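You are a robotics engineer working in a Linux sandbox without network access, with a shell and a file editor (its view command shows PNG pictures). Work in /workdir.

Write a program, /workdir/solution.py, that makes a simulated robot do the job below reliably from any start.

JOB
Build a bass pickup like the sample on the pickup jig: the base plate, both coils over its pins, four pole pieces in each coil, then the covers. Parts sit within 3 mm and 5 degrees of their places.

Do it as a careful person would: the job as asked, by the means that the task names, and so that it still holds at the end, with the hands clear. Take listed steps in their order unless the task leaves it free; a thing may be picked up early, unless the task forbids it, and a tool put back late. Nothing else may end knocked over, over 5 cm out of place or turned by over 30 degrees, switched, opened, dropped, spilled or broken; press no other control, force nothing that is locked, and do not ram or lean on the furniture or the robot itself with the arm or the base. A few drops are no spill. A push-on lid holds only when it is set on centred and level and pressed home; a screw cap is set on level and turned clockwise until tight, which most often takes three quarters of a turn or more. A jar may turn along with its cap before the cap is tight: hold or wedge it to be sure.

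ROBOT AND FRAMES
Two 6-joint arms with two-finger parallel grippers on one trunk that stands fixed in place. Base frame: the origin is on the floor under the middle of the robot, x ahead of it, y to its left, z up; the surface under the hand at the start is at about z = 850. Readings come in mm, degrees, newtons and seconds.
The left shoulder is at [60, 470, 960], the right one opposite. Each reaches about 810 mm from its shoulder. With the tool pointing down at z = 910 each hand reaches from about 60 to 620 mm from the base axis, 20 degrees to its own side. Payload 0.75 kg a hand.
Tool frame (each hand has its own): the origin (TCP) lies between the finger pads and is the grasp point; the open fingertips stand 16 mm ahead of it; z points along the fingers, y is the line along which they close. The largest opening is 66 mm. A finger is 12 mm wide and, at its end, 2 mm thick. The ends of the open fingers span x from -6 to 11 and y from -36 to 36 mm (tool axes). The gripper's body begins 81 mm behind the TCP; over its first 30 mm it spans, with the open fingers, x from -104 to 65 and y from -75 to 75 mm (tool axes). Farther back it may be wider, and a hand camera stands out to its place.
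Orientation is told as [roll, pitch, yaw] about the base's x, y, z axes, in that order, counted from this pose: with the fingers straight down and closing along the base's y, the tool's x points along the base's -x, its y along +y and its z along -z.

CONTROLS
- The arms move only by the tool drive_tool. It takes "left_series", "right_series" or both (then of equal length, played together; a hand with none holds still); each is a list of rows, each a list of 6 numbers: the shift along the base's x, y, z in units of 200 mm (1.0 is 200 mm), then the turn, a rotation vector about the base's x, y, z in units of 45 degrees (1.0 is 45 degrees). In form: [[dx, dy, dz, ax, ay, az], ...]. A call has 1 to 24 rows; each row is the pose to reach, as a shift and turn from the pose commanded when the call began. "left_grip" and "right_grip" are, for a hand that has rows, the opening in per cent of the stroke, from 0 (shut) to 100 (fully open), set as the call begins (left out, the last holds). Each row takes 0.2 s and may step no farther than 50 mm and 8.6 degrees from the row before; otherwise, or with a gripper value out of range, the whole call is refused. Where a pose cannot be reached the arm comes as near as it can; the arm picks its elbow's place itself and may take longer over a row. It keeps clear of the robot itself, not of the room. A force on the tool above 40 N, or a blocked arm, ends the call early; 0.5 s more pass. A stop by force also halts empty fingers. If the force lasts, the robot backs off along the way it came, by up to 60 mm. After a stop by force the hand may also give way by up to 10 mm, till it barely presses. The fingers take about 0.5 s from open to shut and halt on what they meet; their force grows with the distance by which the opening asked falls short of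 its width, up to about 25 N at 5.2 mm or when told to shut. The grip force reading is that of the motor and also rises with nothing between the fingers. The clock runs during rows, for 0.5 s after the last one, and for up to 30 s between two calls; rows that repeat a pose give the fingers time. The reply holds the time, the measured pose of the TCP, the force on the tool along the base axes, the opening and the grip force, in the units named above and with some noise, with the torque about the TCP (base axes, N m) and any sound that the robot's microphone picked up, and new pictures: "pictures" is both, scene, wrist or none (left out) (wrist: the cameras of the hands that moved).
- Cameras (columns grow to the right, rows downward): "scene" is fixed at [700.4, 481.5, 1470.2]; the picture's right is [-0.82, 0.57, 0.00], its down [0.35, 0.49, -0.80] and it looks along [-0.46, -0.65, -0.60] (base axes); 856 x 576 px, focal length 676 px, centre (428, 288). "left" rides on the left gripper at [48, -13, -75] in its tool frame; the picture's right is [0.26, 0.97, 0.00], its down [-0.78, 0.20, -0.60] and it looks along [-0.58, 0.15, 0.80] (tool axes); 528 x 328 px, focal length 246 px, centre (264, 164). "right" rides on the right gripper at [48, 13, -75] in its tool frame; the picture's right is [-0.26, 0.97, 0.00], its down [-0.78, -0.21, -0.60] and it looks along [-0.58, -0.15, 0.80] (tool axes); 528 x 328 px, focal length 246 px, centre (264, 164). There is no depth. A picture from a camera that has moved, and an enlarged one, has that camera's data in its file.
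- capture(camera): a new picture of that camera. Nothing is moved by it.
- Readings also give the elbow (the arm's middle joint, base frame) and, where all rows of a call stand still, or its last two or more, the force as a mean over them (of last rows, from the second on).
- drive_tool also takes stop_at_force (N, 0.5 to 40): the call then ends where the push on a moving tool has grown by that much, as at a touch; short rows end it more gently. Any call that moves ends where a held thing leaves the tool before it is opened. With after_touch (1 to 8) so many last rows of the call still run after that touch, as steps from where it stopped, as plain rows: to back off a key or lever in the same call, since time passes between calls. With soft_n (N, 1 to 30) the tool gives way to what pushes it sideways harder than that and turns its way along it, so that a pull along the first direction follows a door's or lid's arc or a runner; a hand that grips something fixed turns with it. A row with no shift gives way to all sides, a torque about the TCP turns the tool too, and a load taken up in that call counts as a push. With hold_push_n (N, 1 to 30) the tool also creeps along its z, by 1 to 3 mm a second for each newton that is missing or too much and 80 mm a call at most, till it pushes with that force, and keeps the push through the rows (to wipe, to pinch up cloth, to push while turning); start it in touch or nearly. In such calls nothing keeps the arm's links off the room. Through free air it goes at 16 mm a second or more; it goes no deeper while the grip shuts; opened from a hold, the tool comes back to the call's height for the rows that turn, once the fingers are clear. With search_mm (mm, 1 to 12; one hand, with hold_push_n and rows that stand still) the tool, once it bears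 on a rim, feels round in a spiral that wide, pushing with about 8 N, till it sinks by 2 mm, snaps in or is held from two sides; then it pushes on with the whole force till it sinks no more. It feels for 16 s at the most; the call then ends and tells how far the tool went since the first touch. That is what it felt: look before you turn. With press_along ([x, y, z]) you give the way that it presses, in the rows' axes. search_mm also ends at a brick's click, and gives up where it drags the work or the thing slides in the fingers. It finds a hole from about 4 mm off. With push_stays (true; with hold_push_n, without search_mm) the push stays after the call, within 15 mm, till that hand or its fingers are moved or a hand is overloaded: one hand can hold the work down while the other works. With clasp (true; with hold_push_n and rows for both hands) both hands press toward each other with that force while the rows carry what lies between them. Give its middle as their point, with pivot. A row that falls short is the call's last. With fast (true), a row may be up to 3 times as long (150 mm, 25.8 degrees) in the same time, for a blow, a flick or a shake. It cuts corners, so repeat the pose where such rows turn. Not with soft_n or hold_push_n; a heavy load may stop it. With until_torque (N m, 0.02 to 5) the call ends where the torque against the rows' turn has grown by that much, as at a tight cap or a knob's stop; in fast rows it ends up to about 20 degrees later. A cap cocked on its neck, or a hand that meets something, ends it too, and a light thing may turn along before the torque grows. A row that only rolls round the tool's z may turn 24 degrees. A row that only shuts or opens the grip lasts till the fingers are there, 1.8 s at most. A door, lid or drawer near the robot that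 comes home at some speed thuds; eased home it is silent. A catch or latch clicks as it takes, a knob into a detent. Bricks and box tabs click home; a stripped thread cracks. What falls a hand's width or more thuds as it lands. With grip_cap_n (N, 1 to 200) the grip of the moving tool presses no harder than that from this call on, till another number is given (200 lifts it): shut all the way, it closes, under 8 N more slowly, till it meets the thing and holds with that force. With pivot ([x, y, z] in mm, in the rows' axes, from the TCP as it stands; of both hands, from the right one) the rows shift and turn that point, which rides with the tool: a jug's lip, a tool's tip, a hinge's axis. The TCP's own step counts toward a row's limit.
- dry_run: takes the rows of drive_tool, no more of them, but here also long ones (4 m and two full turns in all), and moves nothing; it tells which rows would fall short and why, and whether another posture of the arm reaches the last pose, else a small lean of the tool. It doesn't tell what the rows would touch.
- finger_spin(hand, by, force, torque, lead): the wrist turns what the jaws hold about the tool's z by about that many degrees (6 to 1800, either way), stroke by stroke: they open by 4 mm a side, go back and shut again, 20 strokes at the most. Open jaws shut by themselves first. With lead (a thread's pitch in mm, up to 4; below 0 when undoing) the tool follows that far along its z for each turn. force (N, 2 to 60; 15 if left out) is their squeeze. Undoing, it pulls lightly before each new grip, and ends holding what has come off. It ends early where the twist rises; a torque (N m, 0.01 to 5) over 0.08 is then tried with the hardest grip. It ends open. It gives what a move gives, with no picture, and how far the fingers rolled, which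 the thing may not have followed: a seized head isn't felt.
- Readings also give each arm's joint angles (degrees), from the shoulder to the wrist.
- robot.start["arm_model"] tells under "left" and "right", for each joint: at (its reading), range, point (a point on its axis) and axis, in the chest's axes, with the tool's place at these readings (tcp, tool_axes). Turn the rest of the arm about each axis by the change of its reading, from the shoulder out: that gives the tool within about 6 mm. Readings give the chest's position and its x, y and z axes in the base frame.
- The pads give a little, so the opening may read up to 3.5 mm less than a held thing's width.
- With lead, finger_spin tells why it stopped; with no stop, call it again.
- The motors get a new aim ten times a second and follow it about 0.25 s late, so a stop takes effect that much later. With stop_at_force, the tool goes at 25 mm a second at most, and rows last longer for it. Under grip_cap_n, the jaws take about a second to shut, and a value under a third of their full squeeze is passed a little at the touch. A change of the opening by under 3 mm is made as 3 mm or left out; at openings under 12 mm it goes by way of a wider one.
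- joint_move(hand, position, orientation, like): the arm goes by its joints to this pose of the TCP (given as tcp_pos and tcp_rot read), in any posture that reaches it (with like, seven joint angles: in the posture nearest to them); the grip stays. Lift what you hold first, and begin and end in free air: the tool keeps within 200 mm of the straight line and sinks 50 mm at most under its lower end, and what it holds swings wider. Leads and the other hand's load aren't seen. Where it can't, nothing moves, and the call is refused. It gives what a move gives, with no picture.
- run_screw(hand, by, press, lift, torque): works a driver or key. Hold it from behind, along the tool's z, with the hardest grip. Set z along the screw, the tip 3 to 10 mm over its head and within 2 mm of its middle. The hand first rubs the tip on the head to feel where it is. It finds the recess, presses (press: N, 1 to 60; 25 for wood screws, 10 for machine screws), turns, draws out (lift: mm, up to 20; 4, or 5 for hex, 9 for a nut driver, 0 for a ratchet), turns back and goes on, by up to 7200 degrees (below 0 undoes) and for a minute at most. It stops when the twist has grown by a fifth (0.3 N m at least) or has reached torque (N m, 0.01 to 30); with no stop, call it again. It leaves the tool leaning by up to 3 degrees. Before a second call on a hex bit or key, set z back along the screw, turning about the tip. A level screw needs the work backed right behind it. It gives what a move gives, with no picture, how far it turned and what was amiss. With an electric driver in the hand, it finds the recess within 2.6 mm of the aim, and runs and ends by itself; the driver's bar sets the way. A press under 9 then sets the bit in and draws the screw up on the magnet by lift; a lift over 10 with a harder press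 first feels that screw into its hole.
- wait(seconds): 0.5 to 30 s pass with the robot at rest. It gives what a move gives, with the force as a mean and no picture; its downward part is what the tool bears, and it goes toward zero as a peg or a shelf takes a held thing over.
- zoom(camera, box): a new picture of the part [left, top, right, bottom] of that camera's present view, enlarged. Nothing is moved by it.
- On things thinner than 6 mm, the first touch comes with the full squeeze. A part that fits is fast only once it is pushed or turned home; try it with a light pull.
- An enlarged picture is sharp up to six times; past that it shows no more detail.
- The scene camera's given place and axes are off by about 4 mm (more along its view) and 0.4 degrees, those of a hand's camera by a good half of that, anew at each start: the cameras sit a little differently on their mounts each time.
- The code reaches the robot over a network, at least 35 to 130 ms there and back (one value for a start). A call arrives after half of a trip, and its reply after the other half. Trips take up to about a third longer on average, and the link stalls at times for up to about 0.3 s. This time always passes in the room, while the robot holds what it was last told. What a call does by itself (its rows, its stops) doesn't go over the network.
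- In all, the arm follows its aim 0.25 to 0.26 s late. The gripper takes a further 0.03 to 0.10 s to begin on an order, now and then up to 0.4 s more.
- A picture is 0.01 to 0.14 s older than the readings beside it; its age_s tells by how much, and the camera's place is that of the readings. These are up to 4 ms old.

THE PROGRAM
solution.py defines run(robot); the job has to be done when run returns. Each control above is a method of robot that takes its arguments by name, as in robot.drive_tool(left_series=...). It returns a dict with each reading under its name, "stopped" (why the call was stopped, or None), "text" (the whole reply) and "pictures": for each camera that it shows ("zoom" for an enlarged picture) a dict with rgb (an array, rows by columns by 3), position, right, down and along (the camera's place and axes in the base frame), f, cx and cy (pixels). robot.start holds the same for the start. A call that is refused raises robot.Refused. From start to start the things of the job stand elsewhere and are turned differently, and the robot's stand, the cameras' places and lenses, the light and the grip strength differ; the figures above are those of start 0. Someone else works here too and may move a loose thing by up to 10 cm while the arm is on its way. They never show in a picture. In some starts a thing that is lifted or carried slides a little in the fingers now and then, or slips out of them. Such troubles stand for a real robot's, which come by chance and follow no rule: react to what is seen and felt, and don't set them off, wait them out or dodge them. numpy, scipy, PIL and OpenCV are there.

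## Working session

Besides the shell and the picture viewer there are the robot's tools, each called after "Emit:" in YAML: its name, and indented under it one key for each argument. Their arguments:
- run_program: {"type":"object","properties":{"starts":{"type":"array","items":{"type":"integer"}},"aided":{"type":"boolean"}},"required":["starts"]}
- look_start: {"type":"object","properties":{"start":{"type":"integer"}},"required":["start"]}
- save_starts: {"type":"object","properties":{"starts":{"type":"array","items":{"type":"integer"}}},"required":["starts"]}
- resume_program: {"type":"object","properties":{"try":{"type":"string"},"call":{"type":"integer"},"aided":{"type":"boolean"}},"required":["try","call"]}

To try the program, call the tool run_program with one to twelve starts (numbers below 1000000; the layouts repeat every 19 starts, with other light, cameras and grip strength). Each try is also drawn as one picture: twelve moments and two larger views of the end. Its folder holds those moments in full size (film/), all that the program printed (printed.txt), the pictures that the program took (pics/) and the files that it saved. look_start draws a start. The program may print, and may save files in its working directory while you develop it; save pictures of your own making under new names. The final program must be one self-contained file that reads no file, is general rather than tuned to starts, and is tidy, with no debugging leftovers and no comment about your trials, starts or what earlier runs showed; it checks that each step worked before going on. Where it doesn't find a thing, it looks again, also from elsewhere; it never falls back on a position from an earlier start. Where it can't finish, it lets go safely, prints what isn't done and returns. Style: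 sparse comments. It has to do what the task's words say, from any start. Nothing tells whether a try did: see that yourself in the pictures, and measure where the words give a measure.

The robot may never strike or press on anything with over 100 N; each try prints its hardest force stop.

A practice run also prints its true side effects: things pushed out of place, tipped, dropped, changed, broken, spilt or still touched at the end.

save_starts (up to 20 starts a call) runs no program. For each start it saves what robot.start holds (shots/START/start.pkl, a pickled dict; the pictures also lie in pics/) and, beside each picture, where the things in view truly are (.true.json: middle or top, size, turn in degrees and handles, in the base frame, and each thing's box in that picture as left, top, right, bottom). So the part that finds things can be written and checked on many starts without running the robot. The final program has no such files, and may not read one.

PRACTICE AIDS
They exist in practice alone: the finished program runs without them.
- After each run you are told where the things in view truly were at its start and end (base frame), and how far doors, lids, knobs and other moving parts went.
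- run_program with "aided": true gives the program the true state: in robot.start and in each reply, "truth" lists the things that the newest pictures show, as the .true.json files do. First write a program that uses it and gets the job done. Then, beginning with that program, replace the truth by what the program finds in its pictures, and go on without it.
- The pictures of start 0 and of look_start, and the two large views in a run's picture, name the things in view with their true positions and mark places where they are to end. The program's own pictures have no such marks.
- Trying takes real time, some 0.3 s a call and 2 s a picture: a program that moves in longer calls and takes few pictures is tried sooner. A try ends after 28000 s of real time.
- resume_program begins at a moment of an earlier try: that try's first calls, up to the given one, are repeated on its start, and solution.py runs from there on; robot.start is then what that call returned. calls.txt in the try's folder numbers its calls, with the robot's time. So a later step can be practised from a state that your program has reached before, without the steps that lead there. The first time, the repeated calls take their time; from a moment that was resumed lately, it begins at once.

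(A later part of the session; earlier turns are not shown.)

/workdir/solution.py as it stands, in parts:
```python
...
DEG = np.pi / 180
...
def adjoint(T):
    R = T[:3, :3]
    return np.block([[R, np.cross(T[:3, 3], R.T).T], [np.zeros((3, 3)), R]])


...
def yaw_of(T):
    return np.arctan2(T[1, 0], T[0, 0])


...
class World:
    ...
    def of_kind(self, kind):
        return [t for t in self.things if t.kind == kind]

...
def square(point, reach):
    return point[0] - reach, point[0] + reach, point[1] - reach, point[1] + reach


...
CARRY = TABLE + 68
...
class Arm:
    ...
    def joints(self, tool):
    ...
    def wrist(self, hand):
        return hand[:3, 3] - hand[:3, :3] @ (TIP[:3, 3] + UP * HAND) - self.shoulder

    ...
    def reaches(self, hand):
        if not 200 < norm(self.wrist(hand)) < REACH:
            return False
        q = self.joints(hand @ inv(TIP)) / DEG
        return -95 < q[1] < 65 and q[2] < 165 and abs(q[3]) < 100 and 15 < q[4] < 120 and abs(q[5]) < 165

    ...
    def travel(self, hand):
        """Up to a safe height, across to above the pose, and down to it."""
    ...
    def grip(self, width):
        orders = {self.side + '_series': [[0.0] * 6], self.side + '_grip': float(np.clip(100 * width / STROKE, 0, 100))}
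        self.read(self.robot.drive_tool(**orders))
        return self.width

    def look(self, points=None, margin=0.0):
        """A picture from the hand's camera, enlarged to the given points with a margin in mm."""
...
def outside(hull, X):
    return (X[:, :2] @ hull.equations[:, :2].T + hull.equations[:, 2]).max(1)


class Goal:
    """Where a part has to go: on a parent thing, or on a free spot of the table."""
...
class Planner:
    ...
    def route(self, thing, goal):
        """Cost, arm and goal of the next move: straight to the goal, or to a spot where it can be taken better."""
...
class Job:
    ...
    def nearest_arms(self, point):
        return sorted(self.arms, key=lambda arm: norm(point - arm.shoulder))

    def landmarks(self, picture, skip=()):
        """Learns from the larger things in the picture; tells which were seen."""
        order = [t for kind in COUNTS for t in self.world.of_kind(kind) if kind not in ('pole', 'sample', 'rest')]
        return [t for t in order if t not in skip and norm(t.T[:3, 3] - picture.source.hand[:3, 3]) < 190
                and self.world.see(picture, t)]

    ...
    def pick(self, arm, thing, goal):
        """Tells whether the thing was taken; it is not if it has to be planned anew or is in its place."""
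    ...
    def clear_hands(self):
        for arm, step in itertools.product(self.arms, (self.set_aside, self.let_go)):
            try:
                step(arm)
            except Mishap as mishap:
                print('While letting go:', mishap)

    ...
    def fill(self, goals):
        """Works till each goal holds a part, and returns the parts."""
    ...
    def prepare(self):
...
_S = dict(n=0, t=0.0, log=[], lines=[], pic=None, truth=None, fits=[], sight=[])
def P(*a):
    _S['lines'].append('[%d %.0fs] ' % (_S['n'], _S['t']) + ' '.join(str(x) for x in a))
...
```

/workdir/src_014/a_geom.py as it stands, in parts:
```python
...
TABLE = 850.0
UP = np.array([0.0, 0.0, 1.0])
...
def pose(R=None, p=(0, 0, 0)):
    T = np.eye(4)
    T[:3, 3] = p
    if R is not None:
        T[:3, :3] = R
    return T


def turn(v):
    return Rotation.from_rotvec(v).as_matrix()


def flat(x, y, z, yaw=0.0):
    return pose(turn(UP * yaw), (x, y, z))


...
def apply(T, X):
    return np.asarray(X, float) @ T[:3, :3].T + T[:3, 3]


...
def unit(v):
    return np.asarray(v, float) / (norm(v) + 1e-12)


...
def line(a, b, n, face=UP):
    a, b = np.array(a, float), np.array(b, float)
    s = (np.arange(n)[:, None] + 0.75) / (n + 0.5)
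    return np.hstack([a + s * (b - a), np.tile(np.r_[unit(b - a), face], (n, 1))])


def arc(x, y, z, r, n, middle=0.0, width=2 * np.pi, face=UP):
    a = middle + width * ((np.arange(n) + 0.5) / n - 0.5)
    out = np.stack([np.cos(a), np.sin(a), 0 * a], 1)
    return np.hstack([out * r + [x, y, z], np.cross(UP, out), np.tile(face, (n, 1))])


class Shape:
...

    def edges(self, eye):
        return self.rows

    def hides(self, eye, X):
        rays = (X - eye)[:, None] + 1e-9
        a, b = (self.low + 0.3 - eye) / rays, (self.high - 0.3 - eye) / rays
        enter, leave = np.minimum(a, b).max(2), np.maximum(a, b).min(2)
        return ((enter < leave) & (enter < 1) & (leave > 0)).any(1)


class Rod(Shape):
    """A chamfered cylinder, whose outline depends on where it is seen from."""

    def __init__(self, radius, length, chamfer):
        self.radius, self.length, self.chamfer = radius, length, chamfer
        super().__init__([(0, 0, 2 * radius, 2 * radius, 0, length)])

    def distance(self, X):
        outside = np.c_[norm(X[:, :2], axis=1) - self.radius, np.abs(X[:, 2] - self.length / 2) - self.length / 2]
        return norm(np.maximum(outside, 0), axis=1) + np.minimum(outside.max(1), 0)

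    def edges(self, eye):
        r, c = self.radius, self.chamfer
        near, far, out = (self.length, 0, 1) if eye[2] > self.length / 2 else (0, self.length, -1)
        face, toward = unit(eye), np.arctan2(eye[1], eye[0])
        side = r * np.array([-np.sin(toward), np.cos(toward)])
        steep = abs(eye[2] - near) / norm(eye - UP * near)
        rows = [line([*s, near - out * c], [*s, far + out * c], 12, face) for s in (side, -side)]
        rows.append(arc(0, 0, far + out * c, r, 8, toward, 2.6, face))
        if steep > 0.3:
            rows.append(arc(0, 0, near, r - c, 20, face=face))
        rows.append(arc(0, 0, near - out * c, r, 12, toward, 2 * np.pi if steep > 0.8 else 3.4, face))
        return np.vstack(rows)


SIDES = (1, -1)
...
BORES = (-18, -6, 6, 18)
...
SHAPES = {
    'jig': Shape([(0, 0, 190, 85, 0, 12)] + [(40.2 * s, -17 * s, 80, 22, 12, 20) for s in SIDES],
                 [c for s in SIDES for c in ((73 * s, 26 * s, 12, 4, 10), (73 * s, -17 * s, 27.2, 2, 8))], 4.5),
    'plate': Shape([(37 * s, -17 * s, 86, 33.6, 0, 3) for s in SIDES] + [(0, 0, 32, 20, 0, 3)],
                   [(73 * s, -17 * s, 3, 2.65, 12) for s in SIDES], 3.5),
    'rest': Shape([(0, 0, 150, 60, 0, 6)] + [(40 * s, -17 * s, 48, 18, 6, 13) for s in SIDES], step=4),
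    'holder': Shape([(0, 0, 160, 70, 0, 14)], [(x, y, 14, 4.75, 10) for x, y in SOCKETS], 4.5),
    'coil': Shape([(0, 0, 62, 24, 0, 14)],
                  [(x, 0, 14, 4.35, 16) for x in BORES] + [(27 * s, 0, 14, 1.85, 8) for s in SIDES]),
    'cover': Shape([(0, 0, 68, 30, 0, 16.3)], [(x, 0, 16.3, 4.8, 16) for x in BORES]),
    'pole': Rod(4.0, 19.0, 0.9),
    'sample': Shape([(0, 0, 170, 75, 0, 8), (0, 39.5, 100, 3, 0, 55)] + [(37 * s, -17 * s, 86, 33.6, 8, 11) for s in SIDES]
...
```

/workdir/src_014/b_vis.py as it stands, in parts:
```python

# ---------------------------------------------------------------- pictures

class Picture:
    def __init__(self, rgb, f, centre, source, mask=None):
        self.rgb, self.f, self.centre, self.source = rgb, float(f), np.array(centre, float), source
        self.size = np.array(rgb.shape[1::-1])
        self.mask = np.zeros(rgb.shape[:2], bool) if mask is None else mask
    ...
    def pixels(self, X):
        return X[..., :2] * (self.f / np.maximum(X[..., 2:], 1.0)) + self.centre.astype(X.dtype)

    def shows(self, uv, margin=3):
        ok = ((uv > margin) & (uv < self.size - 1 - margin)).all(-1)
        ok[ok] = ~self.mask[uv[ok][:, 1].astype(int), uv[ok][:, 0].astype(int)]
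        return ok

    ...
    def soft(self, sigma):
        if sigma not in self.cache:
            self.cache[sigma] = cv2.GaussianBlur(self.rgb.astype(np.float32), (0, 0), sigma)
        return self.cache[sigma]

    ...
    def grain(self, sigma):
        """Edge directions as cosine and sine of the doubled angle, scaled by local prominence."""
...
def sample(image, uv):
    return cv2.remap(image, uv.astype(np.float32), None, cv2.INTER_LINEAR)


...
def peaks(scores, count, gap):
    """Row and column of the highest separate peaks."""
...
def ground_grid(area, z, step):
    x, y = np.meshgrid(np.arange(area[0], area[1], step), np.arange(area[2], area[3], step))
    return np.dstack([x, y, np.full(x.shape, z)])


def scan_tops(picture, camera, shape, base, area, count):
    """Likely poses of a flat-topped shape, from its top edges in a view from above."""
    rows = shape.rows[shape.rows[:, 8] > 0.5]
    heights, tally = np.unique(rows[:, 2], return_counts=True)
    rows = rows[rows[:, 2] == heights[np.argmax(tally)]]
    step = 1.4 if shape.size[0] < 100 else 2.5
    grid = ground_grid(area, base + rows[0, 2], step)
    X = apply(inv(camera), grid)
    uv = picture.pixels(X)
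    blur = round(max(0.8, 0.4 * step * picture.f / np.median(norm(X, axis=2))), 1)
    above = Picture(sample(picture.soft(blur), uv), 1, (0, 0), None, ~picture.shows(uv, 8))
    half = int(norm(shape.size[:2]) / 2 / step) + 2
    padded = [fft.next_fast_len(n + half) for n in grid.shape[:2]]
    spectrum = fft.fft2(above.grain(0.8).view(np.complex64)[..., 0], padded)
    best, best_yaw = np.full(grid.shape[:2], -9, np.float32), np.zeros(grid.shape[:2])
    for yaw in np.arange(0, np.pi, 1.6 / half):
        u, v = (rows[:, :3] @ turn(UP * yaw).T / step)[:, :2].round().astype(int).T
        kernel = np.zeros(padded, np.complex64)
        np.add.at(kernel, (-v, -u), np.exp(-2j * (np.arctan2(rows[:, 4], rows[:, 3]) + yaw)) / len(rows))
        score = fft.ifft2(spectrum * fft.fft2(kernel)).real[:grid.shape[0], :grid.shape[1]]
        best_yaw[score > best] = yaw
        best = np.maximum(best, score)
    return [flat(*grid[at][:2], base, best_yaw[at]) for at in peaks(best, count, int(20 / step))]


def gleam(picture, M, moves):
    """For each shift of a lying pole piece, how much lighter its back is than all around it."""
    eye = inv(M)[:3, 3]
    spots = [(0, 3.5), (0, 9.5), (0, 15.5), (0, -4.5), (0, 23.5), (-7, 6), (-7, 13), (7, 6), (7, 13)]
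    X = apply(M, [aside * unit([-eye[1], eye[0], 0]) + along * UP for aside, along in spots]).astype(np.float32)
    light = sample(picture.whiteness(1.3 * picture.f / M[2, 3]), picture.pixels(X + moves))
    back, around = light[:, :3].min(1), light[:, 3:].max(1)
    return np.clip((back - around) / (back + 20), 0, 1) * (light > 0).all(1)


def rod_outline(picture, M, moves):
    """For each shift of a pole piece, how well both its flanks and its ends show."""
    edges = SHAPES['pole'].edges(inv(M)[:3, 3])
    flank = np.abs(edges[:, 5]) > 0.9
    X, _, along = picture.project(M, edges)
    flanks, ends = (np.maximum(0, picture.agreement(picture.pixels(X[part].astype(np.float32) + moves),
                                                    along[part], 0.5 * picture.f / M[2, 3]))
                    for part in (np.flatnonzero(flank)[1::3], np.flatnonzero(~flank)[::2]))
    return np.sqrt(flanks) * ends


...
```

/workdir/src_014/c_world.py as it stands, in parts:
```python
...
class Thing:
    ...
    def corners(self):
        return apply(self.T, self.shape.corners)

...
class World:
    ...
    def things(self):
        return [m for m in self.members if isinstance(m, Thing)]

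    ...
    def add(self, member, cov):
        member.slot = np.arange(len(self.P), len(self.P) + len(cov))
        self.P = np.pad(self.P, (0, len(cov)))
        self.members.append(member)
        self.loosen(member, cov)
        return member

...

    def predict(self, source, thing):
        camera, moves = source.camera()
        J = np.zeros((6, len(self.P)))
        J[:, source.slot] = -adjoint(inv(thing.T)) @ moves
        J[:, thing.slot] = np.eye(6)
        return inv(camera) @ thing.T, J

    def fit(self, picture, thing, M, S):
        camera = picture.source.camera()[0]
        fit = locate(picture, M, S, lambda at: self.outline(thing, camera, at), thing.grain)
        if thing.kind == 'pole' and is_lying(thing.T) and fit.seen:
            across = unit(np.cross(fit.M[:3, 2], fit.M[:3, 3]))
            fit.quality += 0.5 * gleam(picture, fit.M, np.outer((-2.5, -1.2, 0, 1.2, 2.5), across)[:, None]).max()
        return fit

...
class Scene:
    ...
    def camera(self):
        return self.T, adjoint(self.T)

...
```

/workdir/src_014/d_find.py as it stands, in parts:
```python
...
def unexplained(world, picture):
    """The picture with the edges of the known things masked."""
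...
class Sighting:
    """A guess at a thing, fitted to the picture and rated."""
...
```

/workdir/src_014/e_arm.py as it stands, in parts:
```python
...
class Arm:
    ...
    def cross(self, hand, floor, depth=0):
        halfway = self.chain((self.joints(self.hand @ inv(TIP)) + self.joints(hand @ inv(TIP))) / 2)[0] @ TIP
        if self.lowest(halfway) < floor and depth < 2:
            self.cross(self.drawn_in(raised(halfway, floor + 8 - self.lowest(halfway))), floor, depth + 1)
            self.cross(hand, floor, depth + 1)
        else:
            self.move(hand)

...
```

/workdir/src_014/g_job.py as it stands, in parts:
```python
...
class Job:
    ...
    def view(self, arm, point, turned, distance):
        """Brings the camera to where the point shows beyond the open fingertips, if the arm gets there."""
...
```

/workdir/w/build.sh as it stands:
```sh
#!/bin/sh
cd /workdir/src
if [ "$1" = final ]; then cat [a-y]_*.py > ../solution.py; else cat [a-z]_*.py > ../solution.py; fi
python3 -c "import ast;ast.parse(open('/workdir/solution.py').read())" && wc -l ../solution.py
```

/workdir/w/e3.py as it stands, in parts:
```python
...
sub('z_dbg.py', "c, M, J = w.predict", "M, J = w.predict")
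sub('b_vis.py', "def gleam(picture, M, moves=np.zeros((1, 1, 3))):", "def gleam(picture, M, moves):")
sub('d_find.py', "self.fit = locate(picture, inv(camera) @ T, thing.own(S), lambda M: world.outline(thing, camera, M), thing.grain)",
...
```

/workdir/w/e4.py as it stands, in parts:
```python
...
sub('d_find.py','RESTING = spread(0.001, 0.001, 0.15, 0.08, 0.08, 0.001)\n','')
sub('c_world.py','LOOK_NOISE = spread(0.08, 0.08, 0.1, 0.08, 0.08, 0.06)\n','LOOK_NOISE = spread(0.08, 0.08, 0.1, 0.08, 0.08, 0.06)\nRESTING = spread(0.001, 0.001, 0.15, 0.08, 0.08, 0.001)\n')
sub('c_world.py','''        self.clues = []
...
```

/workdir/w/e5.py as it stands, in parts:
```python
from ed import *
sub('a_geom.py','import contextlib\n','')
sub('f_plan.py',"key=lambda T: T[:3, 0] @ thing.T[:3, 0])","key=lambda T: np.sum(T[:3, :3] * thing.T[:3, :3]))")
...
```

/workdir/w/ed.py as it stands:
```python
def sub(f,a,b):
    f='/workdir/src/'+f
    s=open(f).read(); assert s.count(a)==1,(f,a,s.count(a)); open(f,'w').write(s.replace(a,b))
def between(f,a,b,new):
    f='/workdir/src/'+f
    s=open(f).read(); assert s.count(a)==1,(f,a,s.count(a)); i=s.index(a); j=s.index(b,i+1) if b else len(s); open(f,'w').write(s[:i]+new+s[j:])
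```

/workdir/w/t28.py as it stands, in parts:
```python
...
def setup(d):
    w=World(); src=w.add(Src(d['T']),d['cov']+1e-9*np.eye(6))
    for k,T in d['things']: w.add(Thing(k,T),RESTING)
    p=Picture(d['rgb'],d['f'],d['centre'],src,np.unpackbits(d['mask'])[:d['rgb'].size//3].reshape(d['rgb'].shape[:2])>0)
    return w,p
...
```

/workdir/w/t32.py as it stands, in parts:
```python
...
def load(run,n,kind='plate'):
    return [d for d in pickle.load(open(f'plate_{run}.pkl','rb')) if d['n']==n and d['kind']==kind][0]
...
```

View /workdir/w/m.png

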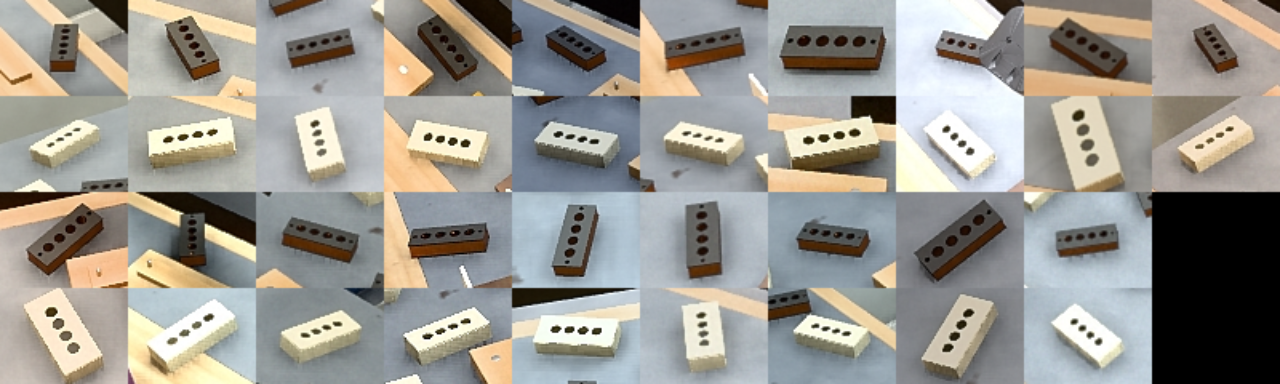

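```bash
cd /workdir/w; cat > e1.py <<'EOF'
from ed import *
sub('a_geom.py','''class Rod(Shape):
''','''class Block(Shape):
    """A box with holes in its top. Seen from the side or from below, all its edges count, and those of a band."""

    def __init__(self, length, width, height, circles, band=()):
        super().__init__([(0, 0, length, width, 0, height)], circles)
        ring = self.corners[[0, 4, 6, 2]]
        frame, marks = [line(a, a + height * UP, 6) for a in ring], [arc(*c) for c in circles]
        for a, b in zip(ring, np.roll(ring, -1, 0)):
            frame += [line(a + z * UP, b + z * UP, int(norm(b - a) / 2.5)) for z in (0, height)]
            marks += [line(a + z * UP, b + z * UP, int(norm(b - a) / 4), np.cross(unit(b - a), UP)) for z in band]
        self.frame, self.marks = np.vstack(frame), np.vstack(marks)

    def edges(self, eye):
        if unit(eye)[2] > 0.4:
            return self.rows
        self.frame[:, 6:] = unit(eye)
        return np.vstack([self.frame, self.marks])


class Rod(Shape):
''')
between('a_geom.py',"    'coil': Shape([(0, 0, 62","    'pole': Rod","""    'coil': Block(62, 24, 14, [(x, 0, 14, 4.35, 16) for x in BORES] + [(27 * s, 0, 14, 1.85, 8) for s in SIDES], (1.4, 12.6)),
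    'cover': Block(68, 30, 16.3, [(x, 0, 16.3, 4.8, 16) for x in BORES]),
""")
between('b_vis.py','def scan_tops(','def gleam(','''def pattern_scores(picture, camera, grid, patterns):
    """For each pattern of level edges, how well it shows around each point of a level grid."""
    step, X = grid[0, 1, 0] - grid[0, 0, 0], apply(inv(camera), grid)
    uv = picture.pixels(X)
    blur = round(max(0.8, 0.4 * step * picture.f / np.median(norm(X, axis=2))), 1)
    above = Picture(sample(picture.soft(blur), uv), 1, (0, 0), None, ~picture.shows(uv, 8))
    reach = int(max(np.abs(edges[:, :2]).max() for edges in patterns) / step) + 2
    padded = [fft.next_fast_len(n + reach) for n in grid.shape[:2]]
    spectrum = fft.fft2(above.grain(0.8).view(np.complex64)[..., 0], padded)
    for edges in patterns:
        u, v = (edges[:, :2] / step).round().astype(int).T
        kernel = np.zeros(padded, np.complex64)
        np.add.at(kernel, (-v, -u), np.exp(-2j * np.arctan2(edges[:, 4], edges[:, 3])) / len(edges))
        yield fft.ifft2(spectrum * fft.fft2(kernel)).real[:grid.shape[0], :grid.shape[1]]


def scan_tops(picture, camera, shape, base, area, count):
    """Likely poses of a flat-topped shape, from its top edges in a view from above."""
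    rows = shape.rows[shape.rows[:, 8] > 0.5]
    heights, tally = np.unique(rows[:, 2], return_counts=True)
    rows = rows[rows[:, 2] == heights[np.argmax(tally)]]
    step = 1.4 if shape.size[0] < 100 else 2.5
    grid = ground_grid(area, base + rows[0, 2], step)
    yaws = np.arange(0, np.pi, 1.6 / (int(norm(shape.size[:2]) / 2 / step) + 2))
    patterns = [(rows.reshape(-1, 3) @ turn(UP * yaw).T).reshape(rows.shape) for yaw in yaws]
    best, best_yaw = np.full(grid.shape[:2], -9, np.float32), np.zeros(grid.shape[:2])
    for yaw, score in zip(yaws, pattern_scores(picture, camera, grid, patterns)):
        best_yaw[score > best] = yaw
        best = np.maximum(best, score)
    return [flat(*grid[at][:2], base, best_yaw[at]) for at in peaks(best, count, int(20 / step))]


def scan_tumbled(picture, camera, shape, area, count):
    """Likely poses of a block that may lie askew or on its side, and on other things."""
    eye, found = camera[:3, 3], []
    centred = pose(p=-UP * shape.size[2] / 2)
    for z in TABLE + 16, TABLE + 32:
        grid = ground_grid(area, z, 1.7)
        middle, patterns = grid.mean((0, 1)), []
        for R in TUMBLES:
            T = pose(R, middle) @ centred
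            edges = shape.in_view(apply(inv(T), eye))
            rays = apply(T, [edges[:, :3], edges[:, :3] + edges[:, 3:6]]) - eye
            points, ahead = eye - middle + rays * (z - eye[2]) / rays[..., 2:]
            patterns.append(np.c_[points, ahead - points])
        for R, score in zip(TUMBLES, pattern_scores(picture, camera, grid, patterns)):
            point = grid.reshape(-1, 3)[np.argmax(score)]
            found.append((score.max(), pose(turn(np.cross(unit(middle - eye), unit(point - eye))) @ R, point) @ centred))
    return [T for _, T in sorted(found, key=lambda pair: -pair[0])[:count]]


''')
sub('b_vis.py','''# ---------------------------------------------------------------- pictures
''','''# ---------------------------------------------------------------- pictures

TUMBLES = Rotation.from_euler('xyz', list(itertools.product(range(0, 91, 18), (-20, 0, 20), range(0, 360, 6))),
                              degrees=True).as_matrix()

''')
sub('a_geom.py','''    def hides(self, eye, X):
''','''    def in_view(self, eye):
        edges = self.edges(eye)
        rays = eye - edges[:, :3]
        return edges[((rays * edges[:, 6:]).sum(1) > 0.15 * norm(rays, axis=1)) & ~self.hides(eye, edges[:, :3])]

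    def hides(self, eye, X):
''')
sub('a_geom.py','''    def edges(self, eye):
        r, c = self.radius, self.chamfer''','''    def in_view(self, eye):
        r, c = self.radius, self.chamfer''')
sub('b_vis.py',"SHAPES['pole'].edges(inv(M)[:3, 3])","SHAPES['pole'].in_view(inv(M)[:3, 3])")
between('c_world.py','''        eye = inv(M)[:3, 3]
        edges = thing.shape.edges(eye)''','    def predict(','''        edges = thing.shape.in_view(inv(M)[:3, 3])
        for other in self.things if camera is not None else []:
            if other is not thing and norm(other.T[:3, 3] - (camera @ M)[:3, 3]) < 200:
                into = inv(other.T) @ thing.T
                edges = edges[~other.shape.hides(apply(inv(other.T), camera[:3, 3]), apply(into, edges[:, :3]))]
        return edges

''')
EOF
python3 e1.py; cat > t34.py <<'EOF'
from t28 import *
for run in sys.argv[1:]:
  for d in pickle.load(open(f'box_{run}.pkl','rb')):
    w,p=setup(d); t0=time.time(); fresh=unexplained(w,p); k=d['kind']
    C=scan_tumbled(fresh,d['T'],SHAPES[k],d['area'],12); t1=time.time()
    print(d['n'],k,'%.1fs'%(t1-t0))
    for T in C:
        s=Sighting(w,p,k,T,True); e=lambda T:Rotation.from_matrix(T[:3,:3]).as_euler('xyz',degrees=True).round()
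        print('   ',s.thing.middle.round(),e(T),'->',apply(s.T,UP*7).round(),e(s.T),'q %.2f n %d'%(s.fit.quality,s.fit.seen))
    print('  %.1fs'%(time.time()-t1))
EOF
export OMP_NUM_THREADS=1 OPENBLAS_NUM_THREADS=1; python3 t34.py 014_start40
```

```text
102 coil 1.5s
    [ 294. -168.  882.] [83. -3. 93.] -> [ 295. -166.  882.] [85. -4. 90.] q 0.33 n 146
    [ 294. -164.  882.] [ 84. -24.  95.] -> [ 292. -163.  881.] [ 81. -22.  93.] q 0.36 n 120
    [ 347. -185.  882.] [ 67. -18.  78.] -> [ 347. -182.  883.] [ 67. -18.  79.] q 0.37 n 134
    [ 298. -168.  882.] [100.  -2.  93.] -> [ 299. -166.  884.] [96. -1. 90.] q 0.31 n 142
    [ 337. -178.  866.] [ 71. -20.  78.] -> [ 338. -176.  865.] [ 72. -20.  78.] q 0.32 n 123
    [ 350. -185.  866.] [  95.   -1. -110.] -> [ 351. -184.  864.] [ 107.    5. -107.] q 0.35 n 129
    [ 296. -156.  866.] [83. 15. 91.] -> [ 297. -157.  864.] [84. 18. 88.] q 0.32 n 154
    [ 347. -183.  882.] [67. 20. 63.] -> [ 346. -183.  885.] [65. 28. 59.] q 0.34 n 161
    [ 345. -191.  882.] [67.  3. 70.] -> [ 344. -190.  885.] [67. 15. 65.] q 0.29 n 160
    [ 339. -176.  866.] [70. 20. 65.] -> [ 338. -175.  865.] [73. 13. 67.] q 0.24 n 135
    [ 350. -185.  866.] [85.  1. 70.] -> [ 351. -184.  864.] [73. -5. 73.] q 0.33 n 129
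    [ 352. -181.  866.] [  96.  -19. -117.] -> [ 351. -181.  865.] [ 109.  -32. -119.] q 0.24 n 136
  1.6s
105 coil 1.2s
    [ 334. -180.  866.] [77. -0. 73.] -> [ 335. -177.  862.] [80. -1. 71.] q 0.25 n 129
    [ 351. -185.  866.] [90. -0. 72.] -> [ 350. -184.  863.] [94. -5. 73.] q 0.32 n 127
    [ 335. -176.  866.] [77. 19. 69.] -> [ 335. -175.  867.] [79. 26. 66.] q 0.22 n 131
    [ 369. -168.  866.] [67. -5. 91.] -> [ 367. -166.  865.] [67. -4. 92.] q 0.38 n 148
    [ 347. -181.  866.] [19. -1. 72.] -> [ 345. -181.  871.] [27. -4. 72.] q 0.45 n 157
    [ 349. -183.  866.] [  90.    1. -108.] -> [ 348. -183.  865.] [ 100.    4. -108.] q 0.33 n 127
    [ 354. -183.  866.] [ 71. -21.  78.] -> [ 354. -182.  866.] [ 73. -19.  77.] q 0.26 n 124
    [ 347. -183.  866.] [91. -0. 66.] -> [ 348. -182.  863.] [80. -4. 72.] q 0.33 n 126
    [ 349. -178.  866.] [  89.   22. -108.] -> [ 348. -179.  868.] [ 101.   25. -104.] q 0.30 n 131
    [ 345. -185.  882.] [  89.   -0. -108.] -> [ 344. -183.  882.] [ 100.    4. -108.] q 0.30 n 148
    [ 347. -183.  866.] [  89.    0. -114.] -> [ 348. -183.  865.] [ 100.    4. -108.] q 0.33 n 126
    [ 330. -183.  882.] [78.  1. 73.] -> [ 330. -183.  881.] [80. -1. 71.] q 0.27 n 148
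  1.8s
108 coil 1.2s
    [ 368. -166.  866.] [ 85. -25.  90.] -> [ 369. -163.  866.] [ 84. -26.  92.] q 0.34 n 111
    [ 368. -166.  866.] [ 95.  25. -90.] -> [ 369. -164.  868.] [ 96.  22. -88.] q 0.33 n 111
    [ 366. -166.  882.] [ 85. -26.  90.] -> [ 367. -166.  880.] [ 84. -30.  93.] q 0.41 n 130
    [ 366. -166.  882.] [ 95.  26. -90.] -> [ 367. -166.  880.] [ 96.  29. -87.] q 0.41 n 130
    [ 368. -161.  866.] [ 95. -13. -93.] -> [ 369. -158.  868.] [ 96.  -5. -91.] q 0.28 n 130
    [ 368. -161.  866.] [85. 13. 87.] -> [ 369. -156.  868.] [84. 10. 89.] q 0.28 n 130
    [ 344. -185.  882.] [38.  0. 73.] -> [ 344. -183.  877.] [30.  1. 71.] q 0.53 n 158
    [ 368. -163.  866.] [85. -6. 88.] -> [ 368. -161.  870.] [ 84. -10.  91.] q 0.30 n 112
    [ 368. -163.  866.] [ 95.   6. -92.] -> [ 369. -164.  867.] [ 95.   9. -89.] q 0.29 n 112
    [ 345. -178.  866.] [ 20. -21.  66.] -> [ 345. -180.  869.] [19. -5. 70.] q 0.47 n 146
    [ 366. -166.  882.] [ 95. -14. -93.] -> [ 367. -167.  883.] [ 95. -10. -91.] q 0.35 n 161
    [ 366. -166.  882.] [85. 14. 87.] -> [ 367. -167.  883.] [85. 10. 89.] q 0.35 n 160
  1.5s
```

```bash
cd /workdir/w; cat > exp_drop.py <<'EOF'


def _edge_point(job, rng, parallel):
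    obst = [t for t in job.world.things if t.kind in ('jig', 'jig', 'holder', 'rest', 'sample', 'coil', 'cover')]
    w = np.array([{'jig': 6, 'holder': 1, 'rest': 1.5, 'sample': 1, 'coil': 0.7, 'cover': 0.7}[t.kind] for t in obst])
    t = obst[rng.choice(len(obst), p=w / w.sum())]
    L, W = t.shape.size[:2] / 2
    if t.kind == 'sample': W = 37
    out = rng.uniform(1, 9) if parallel else rng.uniform(-14, 14)
    if rng.random() < 0.7:
        s = rng.choice([-1, 1]) if t.kind != 'sample' else -1
        p, yaw = [rng.uniform(-L, L) * 0.8, s * (W + out), 0], 0
    else:
        p, yaw = [rng.choice([-1, 1]) * (L + out), rng.uniform(-W, W) * 0.8, 0], np.pi / 2
    return apply(t.T, p), yaw_of(t.T) + (yaw + rng.normal(0, 0.15) if parallel else rng.uniform(0, np.pi)), t.kind

def _drop(job, arm, rng, parallel, roll):
    for _ in range(60):
        p, yaw, on = _edge_point(job, rng, parallel)
        hands = [flat(p[0], p[1], CARRY, yaw + k * np.pi) @ pose(turn([roll * DEG, 0, 0])) @ arm.grasp for k in (0, 1)]
        hands = [h for h in hands if arm.reaches(h) and norm(arm.wrist(h)) < 560 and outside(job.planner.bench, p[None])[0] < 0]
        if hands:
            arm.travel(min(hands, key=lambda h: abs(arm.joints(h)[5])))
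            P('DROP', arm.held.kind, 'on', on, p.round(), 'parallel', parallel, 'roll', round(roll))
            return arm.grip(arm.width + 10)
EOF
cat > exp_collect.py <<'EOF'

def _build(job):
    rng = np.random.default_rng(int(abs(job.arms[0].q.sum()) * 1e6))
    job.prepare()
    world = job.world
    plate, = job.fill([Goal('plate', flat(0, 0, 20), world.of_kind('jig')[0])])
    D = []
    for thing in world.of_kind('coil') + world.of_kind('cover'):
        goal = Goal(thing.kind, flat(30, -17, 3), plate)
        try:
            _, arm, stop = job.planner.route(thing, goal)
            if arm is None or not job.pick(arm, thing, stop): continue
        except Mishap:
            job.clear_hands(); continue
        parallel = rng.random() < 0.55
        try: _drop(job, arm, rng, parallel, rng.uniform(-30, 30) * parallel)
        except Loss: pass
        near = np.r_[world.lost_at[:2], TABLE + 10]
        for turned, reach in (0, 50), (70, 25), (-70, 25):
            for arm in job.nearest_arms(near):
                if job.view(arm, near, turned, 160 + reach):
                    area = square(near, reach + SHAPES[thing.kind].size[0] / 2)
                    picture = arm.look(np.array(list(itertools.product(area[:2], area[2:], [TABLE + 10]))), 8)
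                    job.landmarks(picture)
                    T, moves = arm.camera(); A = adjoint(inv(T)) @ moves; s = arm.slot
                    known = [t.middle for t in world.of_kind(thing.kind)] + [d['true']['centre'] for d in D if d['id'] != id(thing)]
                    tr = [t for t in _S['truth'] if t['name'] == 'pickup ' + thing.kind and all(norm(np.subtract(t['centre'], k)[:2]) > 10 for k in known)]
                    if tr:
                        t = min(tr, key=lambda t: norm(near - t['centre']))
                        D.append(dict(n=_S['n'], id=id(thing), kind=thing.kind, rgb=picture.rgb, f=picture.f, centre=picture.centre, mask=np.packbits(picture.mask), T=T.copy(), cov=A @ world.P[np.ix_(s, s)] @ A.T,
                                      things=[(x.kind, x.T.copy()) for x in world.things], area=area, scene=False, true=t, truth=_S['truth']))
                        P('TRUE', t)
                        near = np.r_[np.array(t['centre'][:2]) + rng.normal(0, 6, 2), TABLE + 10]
                    break
        _S.setdefault('keep', []).append(thing)
        world.lost_at = None
        pickle.dump(D, open('drops.pkl', 'wb'))
Job.build = _build
EOF
./build.sh; cat exp_drop.py exp_collect.py >> ../solution.py
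```

```text
1792 ../solution.py
```

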